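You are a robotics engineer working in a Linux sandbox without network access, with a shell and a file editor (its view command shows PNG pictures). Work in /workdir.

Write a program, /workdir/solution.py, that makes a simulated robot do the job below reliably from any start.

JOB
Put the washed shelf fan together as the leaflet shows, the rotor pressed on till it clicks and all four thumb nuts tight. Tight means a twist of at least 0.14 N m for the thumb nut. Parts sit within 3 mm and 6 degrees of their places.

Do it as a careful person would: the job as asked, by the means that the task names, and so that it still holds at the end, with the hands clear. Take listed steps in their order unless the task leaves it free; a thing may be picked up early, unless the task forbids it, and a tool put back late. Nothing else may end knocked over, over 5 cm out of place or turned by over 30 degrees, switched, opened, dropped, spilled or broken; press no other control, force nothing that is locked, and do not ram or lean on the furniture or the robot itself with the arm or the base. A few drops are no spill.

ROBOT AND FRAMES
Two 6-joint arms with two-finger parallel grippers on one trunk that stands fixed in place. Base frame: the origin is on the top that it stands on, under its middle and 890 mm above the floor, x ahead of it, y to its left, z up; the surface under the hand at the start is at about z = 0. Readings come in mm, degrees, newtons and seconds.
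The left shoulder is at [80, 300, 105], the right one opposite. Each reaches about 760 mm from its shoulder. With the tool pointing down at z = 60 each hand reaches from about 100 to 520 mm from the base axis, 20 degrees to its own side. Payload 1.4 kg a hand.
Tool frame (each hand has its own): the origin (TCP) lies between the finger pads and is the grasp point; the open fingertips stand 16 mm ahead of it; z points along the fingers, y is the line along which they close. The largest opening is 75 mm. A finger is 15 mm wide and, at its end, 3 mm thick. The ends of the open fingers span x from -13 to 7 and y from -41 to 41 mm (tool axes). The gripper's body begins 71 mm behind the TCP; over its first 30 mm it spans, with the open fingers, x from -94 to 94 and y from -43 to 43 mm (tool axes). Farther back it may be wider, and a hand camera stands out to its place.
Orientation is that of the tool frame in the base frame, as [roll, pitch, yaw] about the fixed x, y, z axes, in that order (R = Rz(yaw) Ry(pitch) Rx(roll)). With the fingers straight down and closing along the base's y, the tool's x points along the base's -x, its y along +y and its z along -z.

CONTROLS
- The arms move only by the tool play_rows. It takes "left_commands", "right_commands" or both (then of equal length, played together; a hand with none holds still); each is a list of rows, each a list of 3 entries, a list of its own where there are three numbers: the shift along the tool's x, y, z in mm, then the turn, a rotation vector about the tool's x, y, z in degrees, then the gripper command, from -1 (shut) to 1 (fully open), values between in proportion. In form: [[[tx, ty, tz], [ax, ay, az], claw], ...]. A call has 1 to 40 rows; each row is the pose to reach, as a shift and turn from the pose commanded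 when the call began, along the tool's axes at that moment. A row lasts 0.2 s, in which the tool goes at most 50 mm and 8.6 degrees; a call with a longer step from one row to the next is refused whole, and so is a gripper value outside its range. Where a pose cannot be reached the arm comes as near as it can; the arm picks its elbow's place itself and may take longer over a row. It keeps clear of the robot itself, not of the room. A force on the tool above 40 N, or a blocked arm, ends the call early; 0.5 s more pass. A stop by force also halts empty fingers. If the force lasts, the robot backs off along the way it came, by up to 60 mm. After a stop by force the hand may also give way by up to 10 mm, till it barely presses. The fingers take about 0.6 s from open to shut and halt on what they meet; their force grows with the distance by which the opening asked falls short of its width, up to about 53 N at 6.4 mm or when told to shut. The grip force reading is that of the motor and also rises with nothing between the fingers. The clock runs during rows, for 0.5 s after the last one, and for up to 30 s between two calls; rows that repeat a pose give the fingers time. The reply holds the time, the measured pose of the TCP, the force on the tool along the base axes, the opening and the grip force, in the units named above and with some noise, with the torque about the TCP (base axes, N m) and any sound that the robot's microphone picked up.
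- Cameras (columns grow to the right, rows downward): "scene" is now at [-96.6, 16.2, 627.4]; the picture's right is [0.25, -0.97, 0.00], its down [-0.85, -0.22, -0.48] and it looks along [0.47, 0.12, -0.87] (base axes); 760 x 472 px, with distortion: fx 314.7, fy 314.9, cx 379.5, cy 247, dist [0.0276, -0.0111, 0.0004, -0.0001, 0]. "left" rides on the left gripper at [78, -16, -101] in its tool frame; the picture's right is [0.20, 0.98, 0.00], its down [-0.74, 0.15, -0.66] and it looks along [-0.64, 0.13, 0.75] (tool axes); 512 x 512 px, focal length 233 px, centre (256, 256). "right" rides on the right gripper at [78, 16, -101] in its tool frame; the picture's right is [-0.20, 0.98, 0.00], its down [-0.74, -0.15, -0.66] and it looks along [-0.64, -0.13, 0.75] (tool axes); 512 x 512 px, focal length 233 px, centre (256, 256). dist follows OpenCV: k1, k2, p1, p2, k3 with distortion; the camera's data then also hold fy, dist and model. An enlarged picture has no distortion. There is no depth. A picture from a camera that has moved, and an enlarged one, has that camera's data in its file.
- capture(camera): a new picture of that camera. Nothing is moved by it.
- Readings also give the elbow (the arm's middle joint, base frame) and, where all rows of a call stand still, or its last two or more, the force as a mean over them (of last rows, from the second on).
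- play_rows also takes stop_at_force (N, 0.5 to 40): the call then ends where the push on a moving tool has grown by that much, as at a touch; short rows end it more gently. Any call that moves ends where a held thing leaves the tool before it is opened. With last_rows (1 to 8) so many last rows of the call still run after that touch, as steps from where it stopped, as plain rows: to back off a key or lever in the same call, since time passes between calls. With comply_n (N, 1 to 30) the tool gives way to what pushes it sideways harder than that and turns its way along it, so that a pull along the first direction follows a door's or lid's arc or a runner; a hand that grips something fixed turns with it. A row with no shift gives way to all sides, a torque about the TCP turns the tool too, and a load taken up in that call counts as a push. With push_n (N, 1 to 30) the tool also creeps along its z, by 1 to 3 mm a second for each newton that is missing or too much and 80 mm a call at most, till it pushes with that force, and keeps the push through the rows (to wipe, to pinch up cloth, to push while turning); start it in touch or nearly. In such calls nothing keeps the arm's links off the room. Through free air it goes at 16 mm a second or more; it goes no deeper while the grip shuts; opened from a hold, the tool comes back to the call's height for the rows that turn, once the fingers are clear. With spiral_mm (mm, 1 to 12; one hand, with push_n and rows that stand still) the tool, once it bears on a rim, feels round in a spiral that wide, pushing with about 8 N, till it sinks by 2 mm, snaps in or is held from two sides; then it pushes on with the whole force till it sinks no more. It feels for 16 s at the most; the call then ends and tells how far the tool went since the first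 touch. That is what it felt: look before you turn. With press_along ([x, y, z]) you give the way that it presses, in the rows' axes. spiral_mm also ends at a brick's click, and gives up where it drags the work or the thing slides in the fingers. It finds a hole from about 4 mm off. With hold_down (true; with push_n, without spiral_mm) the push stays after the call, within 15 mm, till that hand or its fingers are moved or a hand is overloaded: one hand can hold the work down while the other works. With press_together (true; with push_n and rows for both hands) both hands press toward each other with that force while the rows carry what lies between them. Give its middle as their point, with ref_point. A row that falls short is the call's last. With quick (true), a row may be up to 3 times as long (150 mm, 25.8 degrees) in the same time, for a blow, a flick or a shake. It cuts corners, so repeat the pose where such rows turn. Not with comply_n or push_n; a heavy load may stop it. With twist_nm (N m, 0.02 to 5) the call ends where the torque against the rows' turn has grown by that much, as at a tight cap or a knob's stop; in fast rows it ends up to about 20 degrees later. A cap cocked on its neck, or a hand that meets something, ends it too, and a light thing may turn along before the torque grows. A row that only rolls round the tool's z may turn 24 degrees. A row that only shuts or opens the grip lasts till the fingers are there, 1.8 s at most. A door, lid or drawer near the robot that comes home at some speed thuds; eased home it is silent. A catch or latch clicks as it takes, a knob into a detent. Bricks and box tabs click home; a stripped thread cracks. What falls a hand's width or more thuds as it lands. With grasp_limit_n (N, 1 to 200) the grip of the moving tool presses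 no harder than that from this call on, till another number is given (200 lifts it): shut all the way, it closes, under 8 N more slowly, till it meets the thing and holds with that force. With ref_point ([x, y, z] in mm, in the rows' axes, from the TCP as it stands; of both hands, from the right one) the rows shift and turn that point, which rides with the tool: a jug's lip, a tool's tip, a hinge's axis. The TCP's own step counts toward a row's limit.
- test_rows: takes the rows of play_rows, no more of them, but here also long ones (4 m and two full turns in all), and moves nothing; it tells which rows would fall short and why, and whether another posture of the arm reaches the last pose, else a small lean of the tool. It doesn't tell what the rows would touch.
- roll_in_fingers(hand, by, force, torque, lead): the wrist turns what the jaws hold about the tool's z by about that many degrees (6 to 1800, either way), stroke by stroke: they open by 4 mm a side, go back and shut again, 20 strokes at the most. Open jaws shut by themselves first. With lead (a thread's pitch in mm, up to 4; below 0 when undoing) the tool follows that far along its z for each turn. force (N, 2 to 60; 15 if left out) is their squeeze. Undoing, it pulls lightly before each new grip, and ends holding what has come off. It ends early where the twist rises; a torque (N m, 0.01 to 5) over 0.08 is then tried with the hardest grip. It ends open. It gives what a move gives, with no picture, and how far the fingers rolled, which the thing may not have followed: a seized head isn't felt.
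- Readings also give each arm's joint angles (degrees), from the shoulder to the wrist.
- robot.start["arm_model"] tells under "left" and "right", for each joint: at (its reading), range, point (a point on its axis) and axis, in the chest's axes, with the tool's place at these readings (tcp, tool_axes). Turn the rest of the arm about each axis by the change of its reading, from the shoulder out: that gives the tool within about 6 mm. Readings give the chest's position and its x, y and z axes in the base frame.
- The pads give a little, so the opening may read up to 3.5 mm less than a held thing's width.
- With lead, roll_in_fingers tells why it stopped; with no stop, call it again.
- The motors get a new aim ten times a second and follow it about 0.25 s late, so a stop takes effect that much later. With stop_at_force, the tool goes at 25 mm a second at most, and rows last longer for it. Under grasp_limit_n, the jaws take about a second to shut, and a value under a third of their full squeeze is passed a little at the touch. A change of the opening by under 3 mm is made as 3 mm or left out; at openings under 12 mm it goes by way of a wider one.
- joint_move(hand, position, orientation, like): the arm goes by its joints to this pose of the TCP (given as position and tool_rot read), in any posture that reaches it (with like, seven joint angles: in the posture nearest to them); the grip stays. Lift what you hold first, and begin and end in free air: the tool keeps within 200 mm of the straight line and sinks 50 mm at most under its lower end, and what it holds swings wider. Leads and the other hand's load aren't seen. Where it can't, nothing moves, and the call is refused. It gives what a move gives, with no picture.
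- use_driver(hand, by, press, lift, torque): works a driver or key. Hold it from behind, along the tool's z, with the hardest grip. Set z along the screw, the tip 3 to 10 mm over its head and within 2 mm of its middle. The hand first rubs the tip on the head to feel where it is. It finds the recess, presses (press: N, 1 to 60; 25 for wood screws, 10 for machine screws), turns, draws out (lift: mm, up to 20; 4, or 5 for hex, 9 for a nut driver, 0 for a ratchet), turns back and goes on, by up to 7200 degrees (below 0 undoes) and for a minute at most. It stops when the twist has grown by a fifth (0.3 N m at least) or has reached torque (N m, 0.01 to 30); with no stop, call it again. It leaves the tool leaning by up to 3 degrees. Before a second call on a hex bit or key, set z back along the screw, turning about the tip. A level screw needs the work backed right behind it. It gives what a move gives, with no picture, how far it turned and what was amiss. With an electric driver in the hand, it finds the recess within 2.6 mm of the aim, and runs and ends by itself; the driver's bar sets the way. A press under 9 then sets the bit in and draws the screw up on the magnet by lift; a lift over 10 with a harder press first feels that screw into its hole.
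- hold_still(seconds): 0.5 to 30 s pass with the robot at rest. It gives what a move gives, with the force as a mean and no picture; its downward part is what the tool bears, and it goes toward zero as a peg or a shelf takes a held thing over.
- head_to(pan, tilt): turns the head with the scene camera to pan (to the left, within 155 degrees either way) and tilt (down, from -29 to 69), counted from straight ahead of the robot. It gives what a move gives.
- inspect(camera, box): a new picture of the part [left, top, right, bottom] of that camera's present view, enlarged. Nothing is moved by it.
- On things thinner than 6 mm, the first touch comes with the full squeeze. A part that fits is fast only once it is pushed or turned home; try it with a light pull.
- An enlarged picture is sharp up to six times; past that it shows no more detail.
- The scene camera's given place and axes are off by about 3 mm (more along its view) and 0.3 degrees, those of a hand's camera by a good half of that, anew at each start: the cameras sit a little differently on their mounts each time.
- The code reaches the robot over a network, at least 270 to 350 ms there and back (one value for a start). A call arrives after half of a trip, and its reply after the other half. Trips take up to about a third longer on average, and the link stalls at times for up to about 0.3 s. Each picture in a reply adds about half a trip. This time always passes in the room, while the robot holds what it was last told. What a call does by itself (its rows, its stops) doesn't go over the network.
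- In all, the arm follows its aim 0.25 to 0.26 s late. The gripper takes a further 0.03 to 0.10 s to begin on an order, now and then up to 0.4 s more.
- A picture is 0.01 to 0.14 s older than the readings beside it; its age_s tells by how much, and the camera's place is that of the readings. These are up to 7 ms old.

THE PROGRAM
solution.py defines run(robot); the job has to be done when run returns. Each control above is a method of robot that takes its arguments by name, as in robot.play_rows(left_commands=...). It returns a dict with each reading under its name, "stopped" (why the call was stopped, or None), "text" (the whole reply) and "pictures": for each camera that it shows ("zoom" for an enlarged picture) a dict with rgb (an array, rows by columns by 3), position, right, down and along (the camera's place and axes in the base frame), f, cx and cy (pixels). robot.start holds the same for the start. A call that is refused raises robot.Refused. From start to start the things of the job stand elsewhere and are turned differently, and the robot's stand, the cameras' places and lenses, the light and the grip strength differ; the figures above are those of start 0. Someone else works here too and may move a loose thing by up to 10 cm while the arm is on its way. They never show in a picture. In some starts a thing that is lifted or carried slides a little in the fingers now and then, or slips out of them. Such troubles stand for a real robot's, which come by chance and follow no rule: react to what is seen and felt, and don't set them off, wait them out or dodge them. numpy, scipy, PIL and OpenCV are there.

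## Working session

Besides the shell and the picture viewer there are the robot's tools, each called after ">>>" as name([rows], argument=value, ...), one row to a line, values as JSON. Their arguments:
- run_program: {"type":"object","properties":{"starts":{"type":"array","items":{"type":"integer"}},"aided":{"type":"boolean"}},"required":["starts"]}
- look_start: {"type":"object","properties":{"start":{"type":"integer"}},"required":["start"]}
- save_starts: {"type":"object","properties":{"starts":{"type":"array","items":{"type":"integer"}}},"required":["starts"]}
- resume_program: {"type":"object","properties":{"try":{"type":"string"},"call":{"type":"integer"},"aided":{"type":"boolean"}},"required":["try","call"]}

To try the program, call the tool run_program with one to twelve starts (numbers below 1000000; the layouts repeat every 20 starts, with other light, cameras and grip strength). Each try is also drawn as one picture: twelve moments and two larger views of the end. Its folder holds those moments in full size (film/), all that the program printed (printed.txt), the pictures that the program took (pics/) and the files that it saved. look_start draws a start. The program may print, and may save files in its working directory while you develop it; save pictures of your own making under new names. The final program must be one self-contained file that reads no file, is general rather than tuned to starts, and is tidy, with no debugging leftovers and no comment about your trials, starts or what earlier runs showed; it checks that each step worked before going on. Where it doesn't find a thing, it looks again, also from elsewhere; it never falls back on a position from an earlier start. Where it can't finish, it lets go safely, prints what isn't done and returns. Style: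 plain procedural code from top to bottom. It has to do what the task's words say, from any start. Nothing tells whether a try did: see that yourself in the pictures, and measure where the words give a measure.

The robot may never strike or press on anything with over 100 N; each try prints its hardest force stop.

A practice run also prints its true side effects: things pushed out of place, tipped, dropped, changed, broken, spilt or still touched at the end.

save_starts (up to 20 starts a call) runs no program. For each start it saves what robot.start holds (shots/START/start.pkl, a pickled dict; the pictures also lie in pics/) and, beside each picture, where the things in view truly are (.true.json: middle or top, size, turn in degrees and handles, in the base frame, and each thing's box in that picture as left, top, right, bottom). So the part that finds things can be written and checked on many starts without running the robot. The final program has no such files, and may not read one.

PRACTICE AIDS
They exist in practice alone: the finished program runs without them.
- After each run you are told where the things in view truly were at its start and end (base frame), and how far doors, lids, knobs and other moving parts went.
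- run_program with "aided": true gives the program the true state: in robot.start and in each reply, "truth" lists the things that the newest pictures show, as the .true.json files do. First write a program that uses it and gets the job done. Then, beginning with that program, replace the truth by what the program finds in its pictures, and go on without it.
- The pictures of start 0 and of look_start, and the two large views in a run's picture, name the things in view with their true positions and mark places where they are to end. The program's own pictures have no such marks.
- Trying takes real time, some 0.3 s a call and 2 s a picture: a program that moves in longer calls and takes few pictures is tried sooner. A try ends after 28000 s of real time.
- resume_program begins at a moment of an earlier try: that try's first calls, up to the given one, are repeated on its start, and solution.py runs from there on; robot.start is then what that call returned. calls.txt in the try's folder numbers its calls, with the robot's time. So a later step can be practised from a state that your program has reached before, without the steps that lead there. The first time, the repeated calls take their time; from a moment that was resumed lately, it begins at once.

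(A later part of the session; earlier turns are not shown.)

>>> run_program(starts=[224,226,212,221,216,207,208,210,211,217,219,223])

```text
start 224: the program ran to its end; ended at 813 s after 363 calls; force stops 0; side effects: none; picture: runs/035_start224/film.png
truly, at the start (base frame, mm): dust filter middle [194.0, -132.0, 18.0], turned -27.0 degrees; wire guard middle [422.0, -110.0, 20.0], turned -95.0 degrees; seven-vane rotor middle [171.0, 186.0, 25.0], turned -78.0 degrees; thumb nut middle [359.0, 188.0, 20.0], turned 78.0 degrees; thumb nut middle [203.0, 70.0, 20.0], turned 154.0 degrees; thumb nut middle [408.0, 189.0, 20.0], turned 16.0 degrees; thumb nut middle [457.0, 119.0, 20.0], turned -32.0 degrees; fan housing middle [340.0, 70.0, 44.0], turned -90.0 degrees; fan work board middle [340.0, 70.0, 12.0], turned -90.0 degrees; misting bottle trigger middle [269.0, 558.0, 184.0], turned to -0.0 degrees (shut 0.0, open 20.0); misting bottle middle [239.0, 563.0, 114.0], turned 170.0 degrees; fan leaflet middle [597.0, 0.0, 133.0], turned -90.0 degrees
truly, at the end (base frame, mm): dust filter middle [340.0, 69.0, 55.0], turned 89.0 degrees; wire guard middle [341.0, 70.0, 69.0], turned -91.0 degrees; thumb nut middle [393.0, 122.0, 71.0], turned 17.0 degrees; thumb nut middle [288.0, 123.0, 71.0], turned 129.0 degrees; thumb nut middle [287.0, 18.0, 71.0], turned -64.0 degrees; thumb nut middle [392.0, 17.0, 71.0], turned -85.0 degrees; misting bottle trigger middle [269.0, 558.0, 184.0], turned to -0.0 degrees (shut 0.0, open 20.0); misting bottle middle [239.0, 563.0, 114.0], turned 170.0 degrees; fan housing middle [340.0, 70.0, 44.0], turned -91.0 degrees; fan work board middle [340.0, 70.0, 12.0], turned -90.0 degrees
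truly, parts that move: misting bottle trigger turns from 0 (shut) to 20 (open) degrees: -0 at the start, -0 to -0 on the way, -0 at the end
The fan is put together.

start 226: the program ran to its end; ended at 901 s after 401 calls; force stops 0; side effects: none; picture: runs/035_start226/film.png
truly, at the start (base frame, mm): dust filter middle [246.0, -230.0, 18.0], turned -52.0 degrees; wire guard middle [416.0, -175.0, 20.0], turned 178.0 degrees; seven-vane rotor middle [191.0, 165.0, 27.0], turned -110.0 degrees; thumb nut middle [222.0, -49.0, 20.0], turned 31.0 degrees; thumb nut middle [563.0, 154.0, 10.0], turned -15.0 degrees; thumb nut middle [254.0, 49.0, 20.0], turned -174.0 degrees; thumb nut middle [371.0, 85.0, 20.0], turned 75.0 degrees; misting bottle middle [239.0, 463.0, 114.0], turned 170.0 degrees; fan leaflet middle [597.0, -100.0, 133.0], turned -90.0 degrees; fan housing middle [340.0, -30.0, 44.0], turned -90.0 degrees; fan work board middle [340.0, -30.0, 12.0], turned -90.0 degrees
truly, at the end (base frame, mm): dust filter middle [340.0, -31.0, 55.0], turned -1.0 degrees; wire guard middle [340.0, -31.0, 69.0], turned 179.0 degrees; thumb nut middle [287.0, -82.0, 71.0], turned -75.0 degrees; thumb nut middle [392.0, -83.0, 71.0], turned 133.0 degrees; thumb nut middle [288.0, 23.0, 71.0], turned 77.0 degrees; thumb nut middle [393.0, 22.0, 71.0], turned 1.0 degrees; misting bottle trigger middle [269.0, 458.0, 184.0], turned to -0.0 degrees (shut 0.0, open 20.0); misting bottle middle [239.0, 463.0, 114.0], turned 170.0 degrees; fan housing middle [340.0, -30.0, 44.0], turned -91.0 degrees
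truly, parts that move: misting bottle trigger turns from 0 (shut) to 20 (open) degrees: -0 at the start, -0 to -0 on the way, -0 at the end
The fan is put together.

start 212: the program ran to its end; ended at 854 s after 378 calls; force stops 0; side effects: none; picture: runs/035_start212/film.png
truly, at the start (base frame, mm): dust filter middle [212.0, -380.0, 18.0], turned 129.0 degrees; wire guard middle [401.0, -363.0, 20.0], turned -129.0 degrees; seven-vane rotor middle [237.0, 103.0, 27.0], turned 20.0 degrees; thumb nut middle [539.0, 102.0, 8.0], turned -170.0 degrees; thumb nut middle [199.0, -10.0, 20.0], turned -30.0 degrees; thumb nut middle [336.0, 38.0, 20.0], turned -14.0 degrees; thumb nut middle [201.0, -59.0, 20.0], turned -93.0 degrees; misting bottle trigger middle [270.0, 360.0, 184.0], turned to -0.0 degrees (shut 0.0, open 20.0); misting bottle middle [240.0, 364.0, 114.0], turned 173.0 degrees; fan housing middle [340.0, -130.0, 44.0], turned -90.0 degrees; fan work board middle [340.0, -130.0, 12.0], turned -90.0 degrees; fan leaflet middle [597.0, -200.0, 133.0], turned -90.0 degrees
truly, at the end (base frame, mm): dust filter middle [340.0, -131.0, 55.0], turned 89.0 degrees; wire guard middle [340.0, -131.0, 69.0], turned -91.0 degrees; thumb nut middle [392.0, -183.0, 71.0], turned 28.0 degrees; thumb nut middle [393.0, -78.0, 71.0], turned -109.0 degrees; thumb nut middle [288.0, -77.0, 71.0], turned -70.0 degrees; thumb nut middle [287.0, -182.0, 71.0], turned -177.0 degrees; misting bottle trigger middle [270.0, 360.0, 184.0], turned to -0.0 degrees (shut 0.0, open 20.0); misting bottle middle [240.0, 364.0, 114.0], turned 173.0 degrees; fan housing middle [340.0, -130.0, 44.0], turned -91.0 degrees; fan leaflet middle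 [597.0, -200.0, 133.0], turned -90.0 degrees; fan work board middle [340.0, -130.0, 12.0], turned -90.0 degrees
truly, parts that move: misting bottle trigger turns from 0 (shut) to 20 (open) degrees: -0 at the start, -0 to -0 on the way, -0 at the end
Trouble with the nut: the nut isn't where it was.
The fan is put together.

start 221: the program ran to its end; ended at 876 s after 384 calls; force stops 0; side effects: none; picture: runs/035_start221/film.png
truly, at the start (base frame, mm): dust filter middle [219.0, -383.0, 18.0], turned 34.0 degrees; wire guard middle [422.0, -310.0, 20.0], turned -95.0 degrees; seven-vane rotor middle [325.0, 138.0, 25.0], turned -172.0 degrees; thumb nut middle [493.0, 85.0, 20.0], turned 104.0 degrees; thumb nut middle [196.0, -77.0, 20.0], turned -117.0 degrees; thumb nut middle [164.0, 9.0, 10.0], turned -90.0 degrees; thumb nut middle [464.0, -36.0, 20.0], turned -81.0 degrees; misting bottle trigger middle [269.0, 358.0, 184.0], turned to -0.0 degrees (shut 0.0, open 20.0); misting bottle middle [239.0, 363.0, 114.0], turned 170.0 degrees; fan housing middle [340.0, -130.0, 44.0], turned -90.0 degrees; fan work board middle [340.0, -130.0, 12.0], turned -90.0 degrees; fan leaflet middle [597.0, -200.0, 133.0], turned -90.0 degrees
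truly, at the end (base frame, mm): dust filter middle [340.0, -130.0, 55.0], turned 179.0 degrees; wire guard middle [339.0, -131.0, 69.0], turned -91.0 degrees; seven-vane rotor middle [340.0, -130.0, 32.0], turned 94.0 degrees; thumb nut middle [288.0, -77.0, 71.0], turned 18.0 degrees; thumb nut middle [287.0, -182.0, 71.0], turned 161.0 degrees; thumb nut middle [392.0, -183.0, 71.0], turned -55.0 degrees; thumb nut middle [393.0, -78.0, 71.0], turned -163.0 degrees; misting bottle trigger middle [269.0, 358.0, 184.0], turned to -0.0 degrees (shut 0.0, open 20.0); misting bottle middle [239.0, 363.0, 114.0], turned 170.0 degrees; fan housing middle [340.0, -130.0, 44.0], turned -91.0 degrees; fan leaflet middle [597.0, -200.0, 133.0], turned -90.0 degrees; fan work board middle [340.0, -130.0, 12.0], turned -90.0 degrees
truly, parts that move: misting bottle trigger turns from 0 (shut) to 20 (open) degrees: -0 at the start, -0 to -0 on the way, -0 at the end
The fan is put together.

start 216: the program ran to its end; ended at 892 s after 404 calls; force stops 0; side effects: none; picture: runs/035_start216/film.png
truly, at the start (base frame, mm): dust filter middle [232.0, -185.0, 18.0], turned -165.0 degrees; wire guard middle [422.0, -210.0, 20.0], turned -95.0 degrees; seven-vane rotor middle [280.0, 195.0, 27.0], turned 139.0 degrees; thumb nut middle [249.0, 21.0, 20.0], turned -159.0 degrees; thumb nut middle [186.0, 63.0, 20.0], turned 70.0 degrees; thumb nut middle [245.0, -50.0, 20.0], turned 175.0 degrees; thumb nut middle [518.0, 187.0, 10.0], turned -86.0 degrees; misting bottle middle [239.0, 463.0, 114.0], turned 170.0 degrees; fan leaflet middle [597.0, -100.0, 133.0], turned -90.0 degrees; fan housing middle [340.0, -30.0, 44.0], turned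 -90.0 degrees; fan work board middle [340.0, -30.0, 12.0], turned -90.0 degrees
truly, at the end (base frame, mm): dust filter middle [340.0, -31.0, 55.0], turned 179.0 degrees; wire guard middle [340.0, -31.0, 69.0], turned -91.0 degrees; seven-vane rotor middle [340.0, -30.0, 32.0], turned 117.0 degrees; thumb nut middle [393.0, 22.0, 71.0], turned 103.0 degrees; thumb nut middle [287.0, -82.0, 71.0], turned -18.0 degrees; thumb nut middle [288.0, 23.0, 71.0], turned -149.0 degrees; thumb nut middle [392.0, -83.0, 71.0], turned 18.0 degrees; misting bottle trigger middle [269.0, 458.0, 184.0], turned to -0.0 degrees (shut 0.0, open 20.0); misting bottle middle [239.0, 463.0, 114.0], turned 170.0 degrees
truly, parts that move: misting bottle trigger turns from 0 (shut) to 20 (open) degrees: -0 at the start, -0 to -0 on the way, -0 at the end
Trouble with the nut: the nut is not to be seen in the fingers.
The fan is put together.

start 207: the program ran to its end; ended at 805 s after 360 calls; force stops 0; side effects: none; picture: runs/035_start207/film.png
truly, at the start (base frame, mm): dust filter middle [213.0, -200.0, 18.0], turned 108.0 degrees; wire guard middle [382.0, -244.0, 20.0], turned 105.0 degrees; seven-vane rotor middle [283.0, 196.0, 27.0], turned 97.0 degrees; thumb nut middle [194.0, 157.0, 20.0], turned -5.0 degrees; thumb nut middle [254.0, 0.0, 20.0], turned 59.0 degrees; thumb nut middle [472.0, -81.0, 20.0], turned -23.0 degrees; thumb nut middle [429.0, 150.0, 20.0], turned 152.0 degrees; misting bottle middle [239.0, 463.0, 114.0], turned 170.0 degrees; fan leaflet middle [597.0, -100.0, 133.0], turned -90.0 degrees; fan housing middle [340.0, -30.0, 44.0], turned -90.0 degrees; fan work board middle [340.0, -30.0, 12.0],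 turned -90.0 degrees
truly, at the end (base frame, mm): dust filter middle [340.0, -31.0, 55.0], turned -1.0 degrees; wire guard middle [340.0, -31.0, 69.0], turned 179.0 degrees; seven-vane rotor middle [340.0, -30.0, 32.0], turned 80.0 degrees; thumb nut middle [288.0, 23.0, 71.0], turned -19.0 degrees; thumb nut middle [392.0, -83.0, 71.0], turned -147.0 degrees; thumb nut middle [393.0, 22.0, 71.0], turned -61.0 degrees; thumb nut middle [287.0, -82.0, 71.0], turned 48.0 degrees; misting bottle trigger middle [269.0, 458.0, 184.0], turned to -0.0 degrees (shut 0.0, open 20.0); misting bottle middle [239.0, 463.0, 114.0], turned 170.0 degrees
truly, parts that move: misting bottle trigger turns from 0 (shut) to 20 (open) degrees: -0 at the start, -0 to -0 on the way, -0 at the end
The fan is put together.

start 208: the program ran to its end; ended at 888 s after 376 calls; force stops 0; side effects: none; picture: runs/035_start208/film.png
truly, at the start (base frame, mm): dust filter middle [128.0, -119.0, 17.0], turned -16.0 degrees; wire guard middle [372.0, -160.0, 20.0], turned -95.0 degrees; seven-vane rotor middle [154.0, 67.0, 27.0], turned -80.0 degrees; thumb nut middle [180.0, 206.0, 20.0], turned 125.0 degrees; thumb nut middle [396.0, 237.0, 20.0], turned 16.0 degrees; thumb nut middle [423.0, 42.0, 20.0], turned 169.0 degrees; thumb nut middle [264.0, 218.0, 20.0], turned 177.0 degrees; misting bottle trigger middle [219.0, 508.0, 184.0], turned to -0.0 degrees (shut 0.0, open 20.0); fan leaflet middle [547.0, -50.0, 133.0], turned -90.0 degrees; fan housing middle [290.0, 20.0, 44.0], turned -90.0 degrees; misting bottle middle [189.0, 513.0, 114.0], turned 170.0 degrees; fan work board middle [290.0, 20.0, 12.0], turned -90.0 degrees
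truly, at the end (base frame, mm): dust filter middle [289.0, 19.0, 55.0], turned -1.0 degrees; wire guard middle [290.0, 20.0, 69.0], turned -91.0 degrees; thumb nut middle [342.0, -33.0, 71.0], turned 110.0 degrees; thumb nut middle [237.0, -32.0, 71.0], turned -88.0 degrees; thumb nut middle [238.0, 73.0, 71.0], turned 142.0 degrees; thumb nut middle [343.0, 72.0, 71.0], turned 96.0 degrees; misting bottle trigger middle [219.0, 508.0, 184.0], turned to -0.0 degrees (shut 0.0, open 20.0); misting bottle middle [189.0, 513.0, 114.0], turned 170.0 degrees
truly, parts that move: misting bottle trigger turns from 0 (shut) to 20 (open) degrees: -0 at the start, -0 to -0 on the way, -0 at the end
The fan is put together.

start 210: the program ran to its end; ended at 831 s after 380 calls; force stops 0; side effects: none; picture: runs/035_start210/film.png
truly, at the start (base frame, mm): dust filter middle [244.0, -247.0, 18.0], turned -147.0 degrees; wire guard middle [422.0, -210.0, 20.0], turned -95.0 degrees; seven-vane rotor middle [173.0, 134.0, 26.0], turned 151.0 degrees; thumb nut middle [298.0, 90.0, 20.0], turned 169.0 degrees; thumb nut middle [478.0, 227.0, 20.0], turned -175.0 degrees; thumb nut middle [246.0, -66.0, 20.0], turned -120.0 degrees; thumb nut middle [376.0, 70.0, 20.0], turned 12.0 degrees; misting bottle middle [239.0, 463.0, 114.0], turned 170.0 degrees; fan leaflet middle [597.0, -100.0, 133.0], turned -90.0 degrees; fan housing middle [340.0, -30.0, 44.0], turned -90.0 degrees; fan work board middle [340.0, -30.0, 12.0], turned -90.0 degrees
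truly, at the end (base frame, mm): dust filter middle [340.0, -31.0, 55.0], turned -91.0 degrees; wire guard middle [341.0, -31.0, 69.0], turned -91.0 degrees; thumb nut middle [287.0, -82.0, 71.0], turned 92.0 degrees; thumb nut middle [393.0, 22.0, 71.0], turned 101.0 degrees; thumb nut middle [288.0, 23.0, 71.0], turned -150.0 degrees; thumb nut middle [392.0, -83.0, 71.0], turned -10.0 degrees; misting bottle trigger middle [269.0, 458.0, 184.0], turned to -0.0 degrees (shut 0.0, open 20.0); misting bottle middle [239.0, 463.0, 114.0], turned 170.0 degrees
truly, parts that move: misting bottle trigger turns from 0 (shut) to 20 (open) degrees: -0 at the start, -0 to -0 on the way, -0 at the end
Trouble with the nut: the nut isn't between the fingers.
The fan is put together.

start 211: the program ran to its end; ended at 1010 s after 428 calls; force stops 0; side effects: none; picture: runs/035_start211/film.png
truly, at the start (base frame, mm): dust filter middle [181.0, -125.0, 18.0], turned 5.0 degrees; wire guard middle [344.0, -124.0, 20.0], turned 162.0 degrees; seven-vane rotor middle [301.0, 266.0, 27.0], turned 21.0 degrees; thumb nut middle [148.0, 0.0, 8.0], turned -9.0 degrees; thumb nut middle [190.0, 136.0, 20.0], turned 64.0 degrees; thumb nut middle [247.0, 171.0, 20.0], turned 21.0 degrees; thumb nut middle [447.0, 322.0, 20.0], turned 91.0 degrees; fan housing middle [340.0, 70.0, 44.0], turned -90.0 degrees; fan work board middle [340.0, 70.0, 12.0], turned -90.0 degrees; misting bottle trigger middle [269.0, 558.0, 184.0], turned to -0.0 degrees (shut 0.0, open 20.0); misting bottle middle [239.0, 563.0, 114.0], turned 170.0 degrees; fan leaflet middle [597.0, 0.0, 133.0], turned -90.0 degrees
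truly, at the end (base frame, mm): dust filter middle [339.0, 71.0, 55.0], turned 89.0 degrees; wire guard middle [340.0, 69.0, 69.0], turned 179.0 degrees; seven-vane rotor middle [340.0, 70.0, 32.0], turned -7.0 degrees; thumb nut middle [392.0, 17.0, 71.0], turned 6.0 degrees; thumb nut middle [288.0, 123.0, 71.0], turned 1.0 degrees; thumb nut middle [393.0, 122.0, 71.0], turned -67.0 degrees; thumb nut middle [287.0, 18.0, 71.0], turned -13.0 degrees; misting bottle trigger middle [269.0, 558.0, 184.0], turned to -0.0 degrees (shut 0.0, open 20.0); misting bottle middle [239.0, 563.0, 114.0], turned 170.0 degrees; fan housing middle [340.0, 70.0, 44.0], turned -91.0 degrees; fan work board middle [340.0, 70.0, 12.0], turned -90.0 degrees
truly, parts that move: misting bottle trigger turns from 0 (shut) to 20 (open) degrees: -0 at the start, -0 to -0 on the way, -0 at the end
Trouble with the rotor: the rotor isn't where it was.
Trouble with the nut: a place is out of reach.
The fan is put together.

start 217: the program ran to its end; ended at 890 s after 399 calls; force stops 0; side effects: none; picture: runs/035_start217/film.png
truly, at the start (base frame, mm): dust filter middle [235.0, -255.0, 18.0], turned 39.0 degrees; wire guard middle [422.0, -210.0, 20.0], turned -95.0 degrees; seven-vane rotor middle [299.0, 133.0, 27.0], turned 89.0 degrees; thumb nut middle [193.0, -90.0, 20.0], turned 100.0 degrees; thumb nut middle [150.0, 140.0, 8.0], turned -106.0 degrees; thumb nut middle [196.0, 57.0, 20.0], turned 168.0 degrees; thumb nut middle [195.0, 9.0, 20.0], turned 26.0 degrees; misting bottle middle [239.0, 463.0, 114.0], turned 170.0 degrees; fan leaflet middle [597.0, -100.0, 133.0], turned -90.0 degrees; fan housing middle [340.0, -30.0,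 44.0], turned -90.0 degrees; fan work board middle [340.0, -30.0, 12.0], turned -90.0 degrees
truly, at the end (base frame, mm): dust filter middle [340.0, -30.0, 55.0], turned 89.0 degrees; wire guard middle [340.0, -30.0, 69.0], turned -91.0 degrees; seven-vane rotor middle [340.0, -30.0, 32.0], turned 81.0 degrees; thumb nut middle [288.0, 23.0, 71.0], turned 74.0 degrees; thumb nut middle [392.0, -83.0, 71.0], turned -100.0 degrees; thumb nut middle [287.0, -82.0, 71.0], turned 88.0 degrees; thumb nut middle [393.0, 22.0, 71.0], turned -6.0 degrees; misting bottle trigger middle [269.0, 458.0, 184.0], turned to -0.0 degrees (shut 0.0, open 20.0); misting bottle middle [239.0, 463.0, 114.0], turned 170.0 degrees
truly, parts that move: misting bottle trigger turns from 0 (shut) to 20 (open) degrees: -0 at the start, -0 to -0 on the way, -0 at the end
The fan is put together.

start 219: the program ran to its end; ended at 763 s after 348 calls; force stops 0; side effects: none; picture: runs/035_start219/film.png
truly, at the start (base frame, mm): dust filter middle [230.0, -209.0, 18.0], turned -127.0 degrees; wire guard middle [422.0, -210.0, 20.0], turned -95.0 degrees; seven-vane rotor middle [360.0, 194.0, 27.0], turned -20.0 degrees; thumb nut middle [426.0, 74.0, 20.0], turned 10.0 degrees; thumb nut middle [454.0, 225.0, 20.0], turned -95.0 degrees; thumb nut middle [250.0, 51.0, 20.0], turned -79.0 degrees; thumb nut middle [464.0, 122.0, 20.0], turned -168.0 degrees; misting bottle middle [239.0, 463.0, 114.0], turned 170.0 degrees; fan leaflet middle [597.0, -100.0, 133.0], turned -90.0 degrees; fan housing middle [340.0, -30.0, 44.0], turned -90.0 degrees; fan work board middle [340.0, -30.0, 12.0], turned -90.0 degrees
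truly, at the end (base frame, mm): dust filter middle [340.0, -31.0, 55.0], turned -91.0 degrees; wire guard middle [340.0, -31.0, 69.0], turned -91.0 degrees; seven-vane rotor middle [340.0, -30.0, 32.0], turned -52.0 degrees; thumb nut middle [288.0, 23.0, 71.0], turned -68.0 degrees; thumb nut middle [393.0, 22.0, 71.0], turned -179.0 degrees; thumb nut middle [287.0, -82.0, 71.0], turned 160.0 degrees; thumb nut middle [392.0, -83.0, 71.0], turned 114.0 degrees; misting bottle trigger middle [269.0, 458.0, 184.0], turned to -0.0 degrees (shut 0.0, open 20.0); misting bottle middle [239.0, 463.0, 114.0], turned 170.0 degrees
truly, parts that move: misting bottle trigger turns from 0 (shut) to 20 (open) degrees: -0 at the start, -0 to -0 on the way, -0 at the end
The fan is put together.

start 223: the program ran to its end; ended at 802 s after 353 calls; force stops 0; side effects: none; picture: runs/035_start223/film.png
truly, at the start (base frame, mm): dust filter middle [174.0, -146.0, 17.0], turned -93.0 degrees; wire guard middle [415.0, -150.0, 20.0], turned 95.0 degrees; seven-vane rotor middle [184.0, 78.0, 27.0], turned -84.0 degrees; thumb nut middle [444.0, 57.0, 20.0], turned 176.0 degrees; thumb nut middle [194.0, 198.0, 20.0], turned -169.0 degrees; thumb nut middle [352.0, 278.0, 20.0], turned 5.0 degrees; thumb nut middle [292.0, 303.0, 20.0], turned -85.0 degrees; fan housing middle [340.0, 70.0, 44.0], turned -90.0 degrees; fan work board middle [340.0, 70.0, 12.0], turned -90.0 degrees; misting bottle trigger middle [269.0, 558.0, 184.0], turned to -0.0 degrees (shut 0.0, open 20.0); misting bottle middle [239.0, 563.0, 114.0], turned 170.0 degrees; fan leaflet middle [597.0, 0.0, 133.0], turned -90.0 degrees
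truly, at the end (base frame, mm): dust filter middle [340.0, 69.0, 55.0], turned -1.0 degrees; wire guard middle [340.0, 70.0, 69.0], turned 89.0 degrees; thumb nut middle [288.0, 123.0, 71.0], turned 41.0 degrees; thumb nut middle [392.0, 17.0, 71.0], turned -138.0 degrees; thumb nut middle [287.0, 18.0, 71.0], turned -95.0 degrees; thumb nut middle [393.0, 122.0, 71.0], turned 135.0 degrees; fan housing middle [340.0, 70.0, 44.0], turned -91.0 degrees; fan work board middle [340.0, 70.0, 12.0], turned -90.0 degrees
truly, parts that move: misting bottle trigger turns from 0 (shut) to 20 (open) degrees: -0 at the start, -0 to -0 on the way, -0 at the end
The fan is put together.
```

View /workdir/runs/035_start224/film.png

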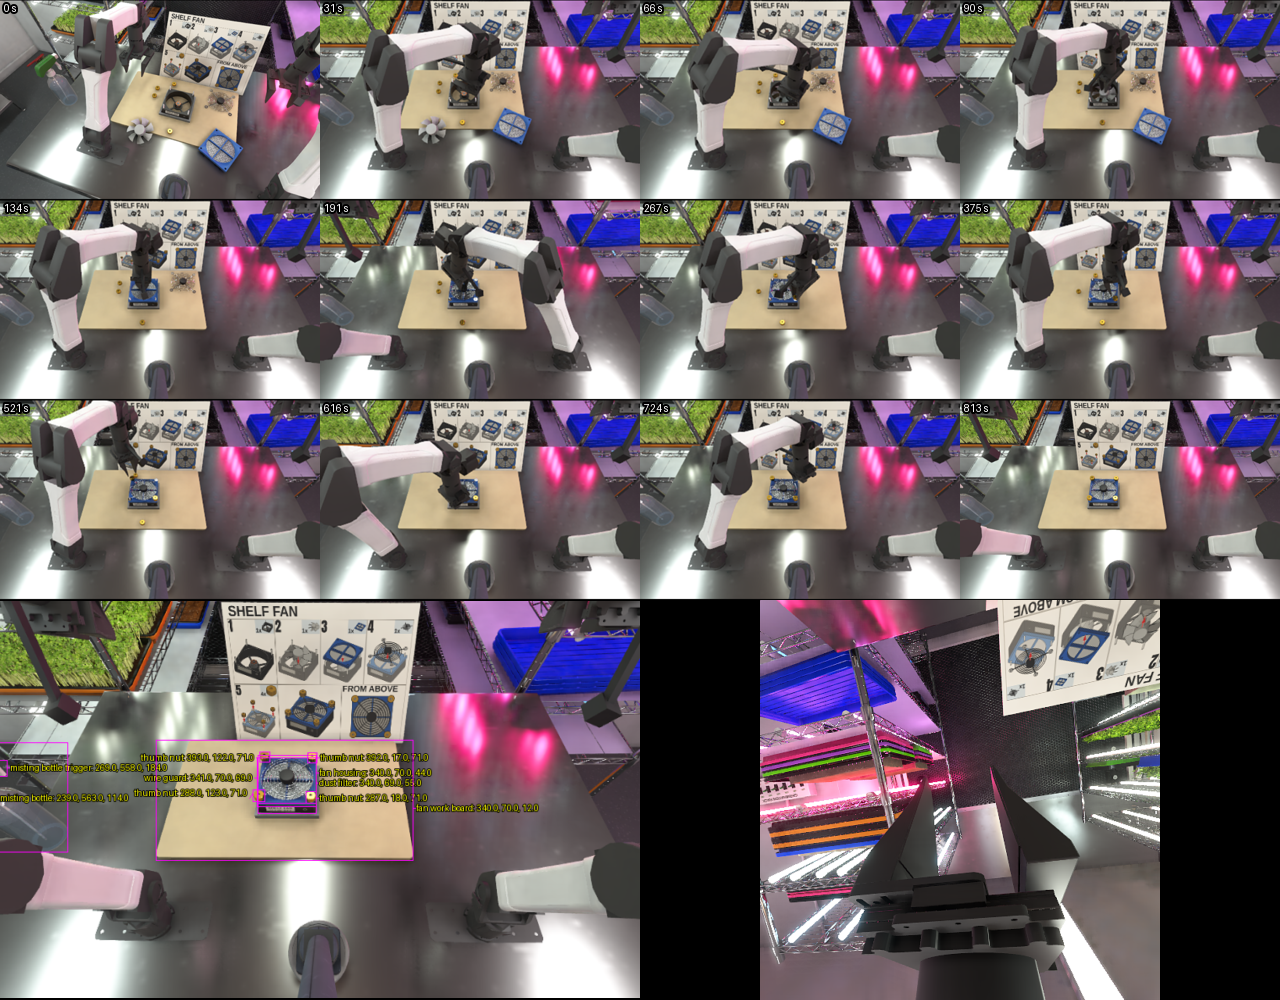

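```bash
cd /workdir; ls runs/035_start216; head -c 1500 runs/035_start216/calls.txt; cat dev/seq.py; for s in 224 226 212 221 216 207 208 210 211 217 219 223; do echo $s $(grep -ci "snap\|click" runs/035_start$s/calls.txt) $(grep -ci "thud\|crack" runs/035_start$s/calls.txt); done
```

```text
calls.txt
film
film.png
pics
printed.txt
solution.py
1 3.4 s play_rows
2 6.6 s play_rows
3 8.1 s head_to
4 8.4 s capture
5 8.9 s inspect
6 10.3 s inspect
7 11.9 s inspect
8 13.4 s inspect
9 15.1 s inspect
10 16.0 s inspect
11 17.0 s inspect
12 18.0 s inspect
13 18.9 s inspect
14 24.4 s play_rows
15 24.8 s inspect
16 27.5 s play_rows
17 27.8 s inspect
18 29.7 s play_rows
19 30.0 s inspect
20 33.9 s play_rows
21 34.3 s inspect
22 36.6 s play_rows
23 37.9 s play_rows
24 39.2 s play_rows
25 39.5 s inspect
26 41.2 s play_rows
27 42.4 s play_rows
28 44.3 s play_rows
29 46.4 s play_rows
30 46.7 s inspect
31 51.2 s play_rows
32 51.5 s inspect
33 53.2 s play_rows
34 54.4 s play_rows
35 56.5 s play_rows
36 57.7 s play_rows
37 58.9 s play_rows
38 60.1 s play_rows
39 61.4 s play_rows
40 63.4 s play_rows
41 65.0 s play_rows
42 66.5 s play_rows
43 67.7 s play_rows
44 69.1 s play_rows
45 71.0 s play_rows
46 76.2 s play_rows
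47 80.5 s play_rows
48 80.8 s inspect
49 83.7 s play_rows
50 84.0 s inspect
51 84.9 s inspect
52 87.2 s play_rows
53 88.4 s play_rows
54 90.1 s play_rows
55 91.7 s play_rows
56 93.3 s play_rows
57 95.0 s play_rows
58 96.6 s play_rows
59 98.2 s play_rows
60 99.9 s play_rows
61 101.5 s play_rows
62 105.0 s play_rows
63 105.3 s inspect
64 107.3 s play_rows
65 107.6 s inspect
66 111.3 s play_rows
67 111.7 s inspect
68 114.2 s play_rows
69 114.6 s inspect
70 116.3 s play_rows
71 117.7 s play_rows
72 119.7 s play_rows
73 120.1 s inspect
74 123.7 s play_rows
75 124.1 s inspect
76 125.7 s play_rows
77 127.8 s play_rows
78 129.8 s import glob,json,sys,numpy as np
d=glob.glob(f'/workdir/runs/{sys.argv[1]}*')[0]; a,b=int(sys.argv[2]),int(sys.argv[3])
calls=[l.split() for l in open(d+'/calls.txt')]
pics=[f for f in sorted(glob.glob(d+'/pics/*.json')) if not f.split('/')[-1].startswith('000')]
k=0;o=[]
for c in calls:
    s=f'{c[0]}:{float(c[1]):.1f}'
    if c[3] in('inspect','capture'):
        j=json.load(open(pics[k])); s+='<'+pics[k].split('/')[-1][:5]+str(np.round(j['position']).astype(int).tolist()).replace(' ','')+'>'; k+=1
    elif c[3]!='play_rows': s+=c[3]
    if a<=int(c[0])<=b: o.append(s)
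print(' '.join(o))
224 0 0
226 0 0
212 0 0
221 0 0
216 0 0
207 0 0
208 0 0
210 0 0
211 0 0
217 0 0
219 0 0
223 0 0
```

```bash
cd /workdir; python dev/seq.py 035_start216 1 404 | tr ' ' '\n' | grep -n "<\|head\|hold" | awk -F: '{printf "%s:%s ", $2,$3}' | fold -w 200 | tail -22; echo; echo; python dev/seq.py 035_start211 1 428 | tr ' ' '\n' | grep -n "<\|head\|hold" | awk -F: '{printf "%s:%s ", $2,$3}' | fold -w 200 | tail -25
```

```text
3:8.1head_to 4:8.4<005_s[-91,0,631]> 5:8.9<006_z[-91,0,631]> 6:10.3<007_z[-91,0,631]> 7:11.9<008_z[-91,0,631]> 8:13.4<009_z[-91,0,631]> 9:15.1<011_z[-91,0,631]> 10:16.0<012_z[-91,0,631]> 11:17.0<013_z
[-91,0,631]> 12:18.0<014_z[-91,0,631]> 13:18.9<015_z[-91,0,631]> 15:24.8<019_z[254,43,212]> 17:27.8<021_z[266,37,189]> 19:30.0<024_z[262,33,176]> 21:34.3<026_z[186,224,175]> 25:39.5<031_z[186,222,152]
> 30:46.7<037_z[186,222,157]> 32:51.5<040_z[260,33,189]> 48:80.8<060_z[249,-90,212]> 50:84.0<063_z[273,-70,208]> 51:84.9<064_z[273,-70,208]> 63:105.3<079_z[239,-10,214]> 65:107.6<081_z[239,-11,204]> 6
7:111.7<084_z[125,-194,164]> 69:114.6<086_z[127,-193,144]> 73:120.1<091_z[126,-193,151]> 75:124.1<093_z[237,-10,214]> 85:141.0<106_z[262,-77,204]> 86:142.0<107_z[262,-77,204]> 88:144.8<109_z[256,-58,2
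14]> 90:147.1<111_z[256,-58,204]> 92:151.2<114_z[332,-229,168]> 95:155.3<117_z[334,-229,144]> 101:163.8<124_z[332,-229,149]> 103:168.0<126_z[253,-58,212]> 112:181.5<137_z[262,-77,222]> 113:182.8<138_z
[262,-77,222]> 115:187.2<141_z[147,-7,175]> 117:190.2<143_z[145,-8,154]> 121:196.1<147_z[146,-6,159]> 123:200.3<150_z[219,-125,221]> 125:203.1<152_z[216,-123,210]> 126:203.9<153_z[216,-123,210]> 136:2
21.4<164_z[337,-153,218]> 137:222.8<165_z[337,-153,218]> 166:317.8<201_z[286,-170,216]> 167:319.0<202_z[286,-170,216]> 170:330.8<205_z[144,8,143]> 173:335.0<209_z[146,10,121]> 177:340.8<213_z[147,9,12
9]> 179:345.2<215_z[309,94,190]> 181:347.8<217_z[312,88,184]> 182:348.6<218_z[312,88,184]> 192:366.1<229_z[360,-58,209]> 193:367.2<230_z[360,-58,209]> 222:466.1<264_z[311,-23,205]> 223:467.2<265_z[311
,-23,205]> 225:475.4<267_z[296,-15,189]> 227:478.3<269_z[301,-3,161]> 233:486.6<275_z[303,-4,167]> 235:490.0<278_z[346,63,233]> 237:492.8<280_z[350,72,219]> 238:493.7<281_z[350,72,219]> 249:516.8<293_
z[250,-40,220]> 250:518.1<294_z[250,-40,220]> 252:523.1<296_z[235,201,170]> 254:526.0<298_z[235,204,144]> 258:531.8<302_z[237,205,151]> 260:535.6<304_z[219,75,210]> 262:538.1<306_z[220,80,201]> 263:53
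8.9<307_z[220,81,201]> 273:555.8<318_z[250,-44,221]> 274:557.1<319_z[250,-44,221]> 304:653.9<352_z[214,-5,213]> 305:655.4<353_z[214,-5,213]> 307:662.3<355_z[419,171,133]> 310:666.6<358_z[416,163,107]>
 325:698.1<374_z[397,161,199]> 328:702.3<377_z[392,152,175]> 343:739.8<393_z[145,-31,166]> 345:742.9<395_z[152,-30,147]> 349:748.7<399_z[151,-33,153]> 351:752.9<401_z[306,-110,214]> 353:755.8<403_z[30
5,-110,200]> 354:756.6<405_z[305,-110,200]> 370:785.2<421_z[434,-173,211]> 371:786.6<422_z[434,-173,211]> 400:882.1<453_z[375,-180,206]> 401:883.6<454_z[375,-180,206]> 

3:8.4head_to 4:8.8<005_s[-91,0,631]> 5:9.4<006_z[-91,0,631]> 6:10.9<007_z[-91,0,631]> 7:12.6<008_z[-91,0,631]> 8:14.6<009_z[-91,0,631]> 9:16.7<011_z[-91,0,631]> 10:17.6<012_z[-91,0,631]> 11:18.8<013_z
[-91,0,631]> 12:19.9<014_z[-91,0,631]> 13:21.1<016_z[-91,0,631]> 15:26.4<019_z[246,124,213]> 17:29.7<021_z[264,120,203]> 19:32.2<024_z[264,119,189]> 21:36.6<026_z[210,252,180]> 25:44.2<032_z[266,103,2
12]> 26:45.1<033_z[266,103,212]> 28:51.3head_to 29:51.7<037_s[-91,0,631]> 30:52.5<038_z[-91,0,631]> 31:53.5<039_z[-91,0,631]> 33:58.8<042_z[262,116,201]> 35:61.2<044_z[265,120,189]> 37:65.5<047_z[283,
241,182]> 39:68.3<049_z[283,241,159]> 43:74.7<054_z[284,242,166]> 45:79.6<057_z[263,117,201]> 60:103.9<076_z[268,105,211]> 61:104.8<077_z[268,105,211]> 72:125.2<091_z[237,52,212]> 74:127.7<093_z[235,5
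3,202]> 76:133.5<096_z[154,-21,166]> 78:136.4<098_z[155,-21,148]> 83:143.6<104_z[155,-22,155]> 85:149.5<107_z[235,54,211]> 96:168.5<120_z[268,104,214]> 97:169.6<121_z[267,104,214]> 100:179.7<125_z[262
,-9,213]> 102:183.1<127_z[256,8,191]> 104:185.4<129_z[255,9,183]> 106:189.8<132_z[251,-160,147]> 108:192.9<134_z[242,-160,124]> 112:199.0<138_z[243,-162,129]> 114:203.5<141_z[255,9,194]> 124:224.9<152
_z[258,109,220]> 125:226.3<153_z[258,109,220]> 127:231.0<156_z[362,306,166]> 131:236.9<160_z[360,302,143]> 135:243.3<165_z[360,302,150]> 137:248.5<167_z[214,66,215]> 139:251.4<169_z[213,66,203]> 140:2
52.3<170_z[213,66,203]> 150:270.5<182_z[251,-54,220]> 151:271.9<183_z[251,-54,220]> 185:384.4<223_z[208,-13,214]> 186:385.7<224_z[208,-13,214]> 188:389.9<226_z[160,154,164]> 190:393.1<228_z[161,154,14
1]> 194:399.3<232_z[160,156,150]> 196:403.7<235_z[308,151,213]> 198:406.6<237_z[309,151,202]> 199:407.5<238_z[309,151,202]> 209:425.8<249_z[380,29,212]> 210:427.0<250_z[380,29,212]> 240:526.9<283_z[32
3,58,206]> 241:528.0<284_z[323,58,206]> 243:533.2<287_z[125,176,176]> 245:536.4<289_z[123,179,150]> 249:542.7<293_z[124,179,158]> 251:546.5<295_z[222,166,220]> 253:549.5<297_z[223,167,210]> 254:550.4<
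298_z[223,167,210]> 264:568.4<309_z[265,44,220]> 265:569.7<310_z[265,44,220]> 298:680.0<346_z[219,76,214]> 299:681.5<347_z[219,76,214]> 302:696.3<351_z[147,-9,188]> 305:700.9<354_z[150,-7,166]> 319:73
3.6<369_z[232,-47,203]> 321:736.7<371_z[240,-54,179]> 338:783.0<389_z[298,-38,201]> 339:784.4<390_z[298,-38,201]> 342:799.0<393_z[204,-117,198]> 344:802.1<395_z[200,-126,174]> 357:835.6<409_z[180,17,1
56]> 360:840.1<412_z[188,12,137]> 364:846.4<416_z[188,11,141]> 366:850.7<418_z[315,75,203]> 368:853.5<420_z[310,71,193]> 369:854.4<421_z[310,71,193]> 379:871.4<432_z[302,-35,205]> 380:872.9<433_z[302,
-35,205]> 424:1000.9<479_z[290,35,200]> 425:1002.3<480_z[290,35,200]> 
```

View /workdir/runs/035_start216/film.png

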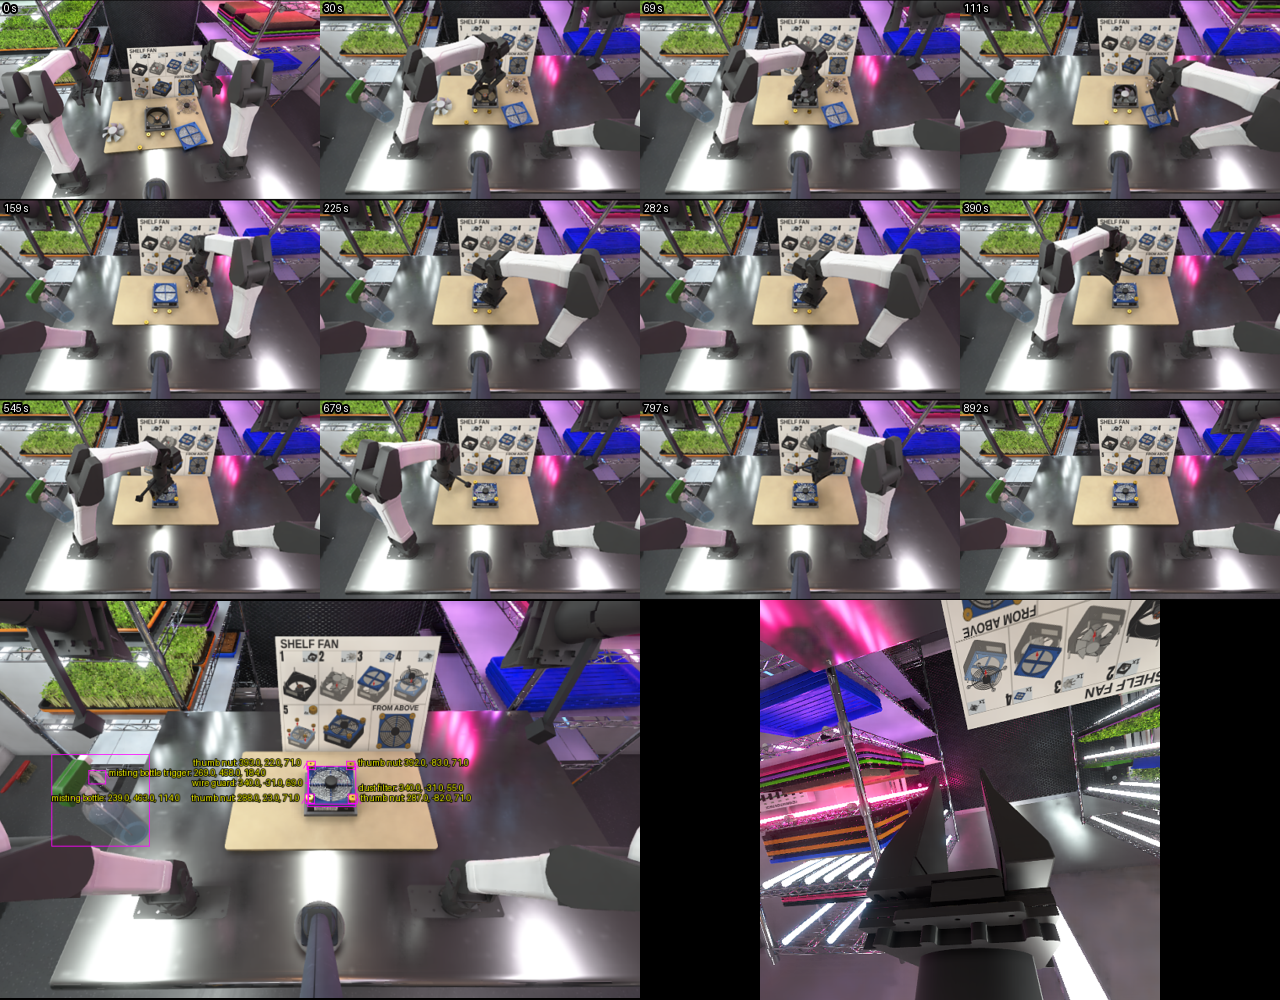

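View /workdir/runs/035_start211/film.png

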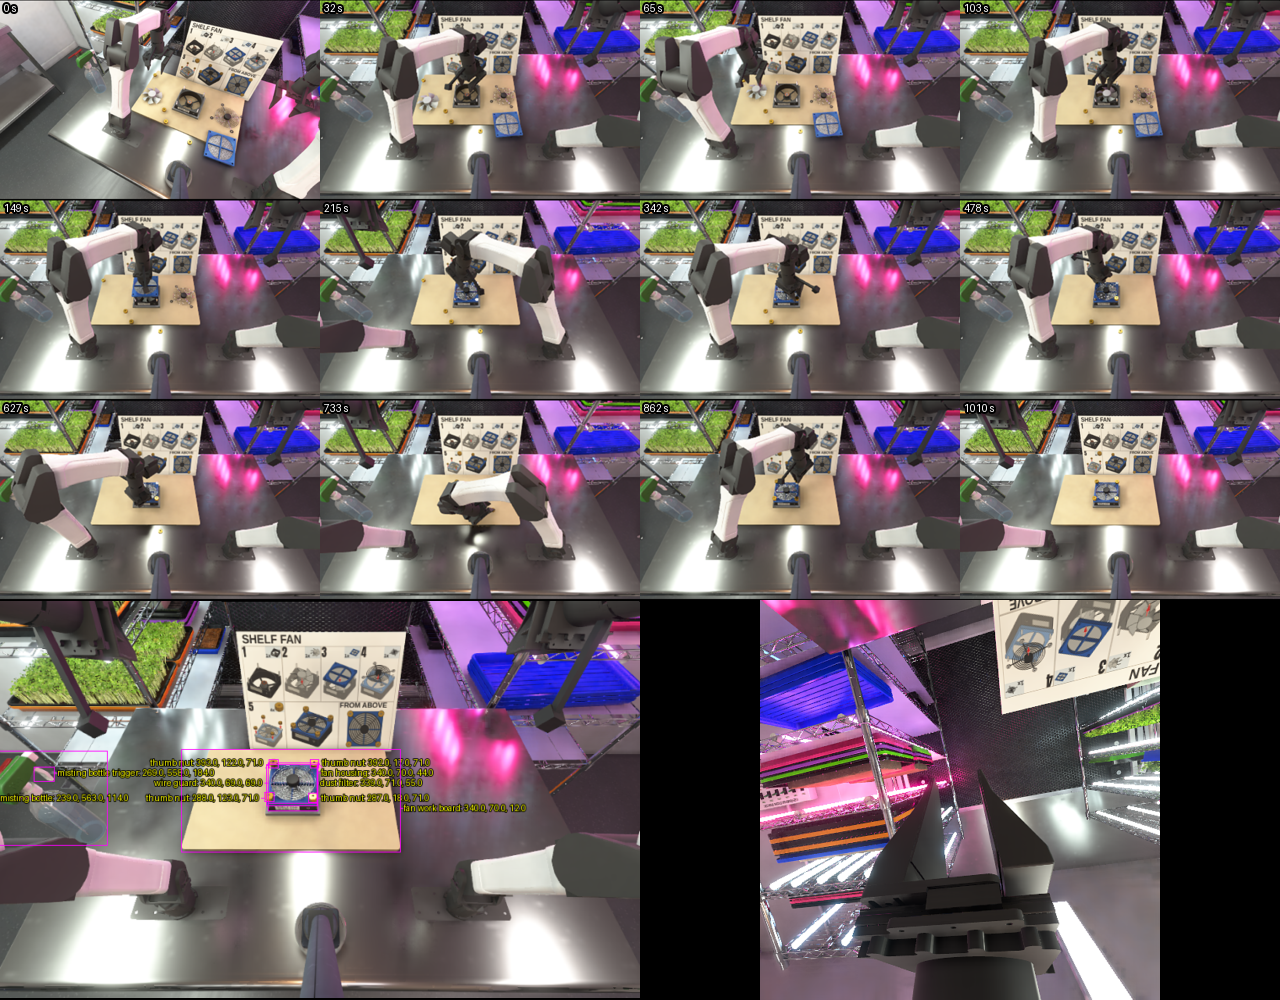

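```bash
cd /workdir/runs/035_start216/pics; python - <<'E'
from PIL import Image
import glob
fs=[glob.glob(f'{n}_z*.png')[0] for n in (269,275,280,281,296,302)]
ims=[Image.open(f).convert('RGB').resize((400,400)) for f in fs]
o=Image.new('RGB',(1200,800))
for i,m in enumerate(ims): o.paste(m,(i%3*400,i//3*400))
o.save('/tmp/m216.png')
E
```

```text
(no output)
```

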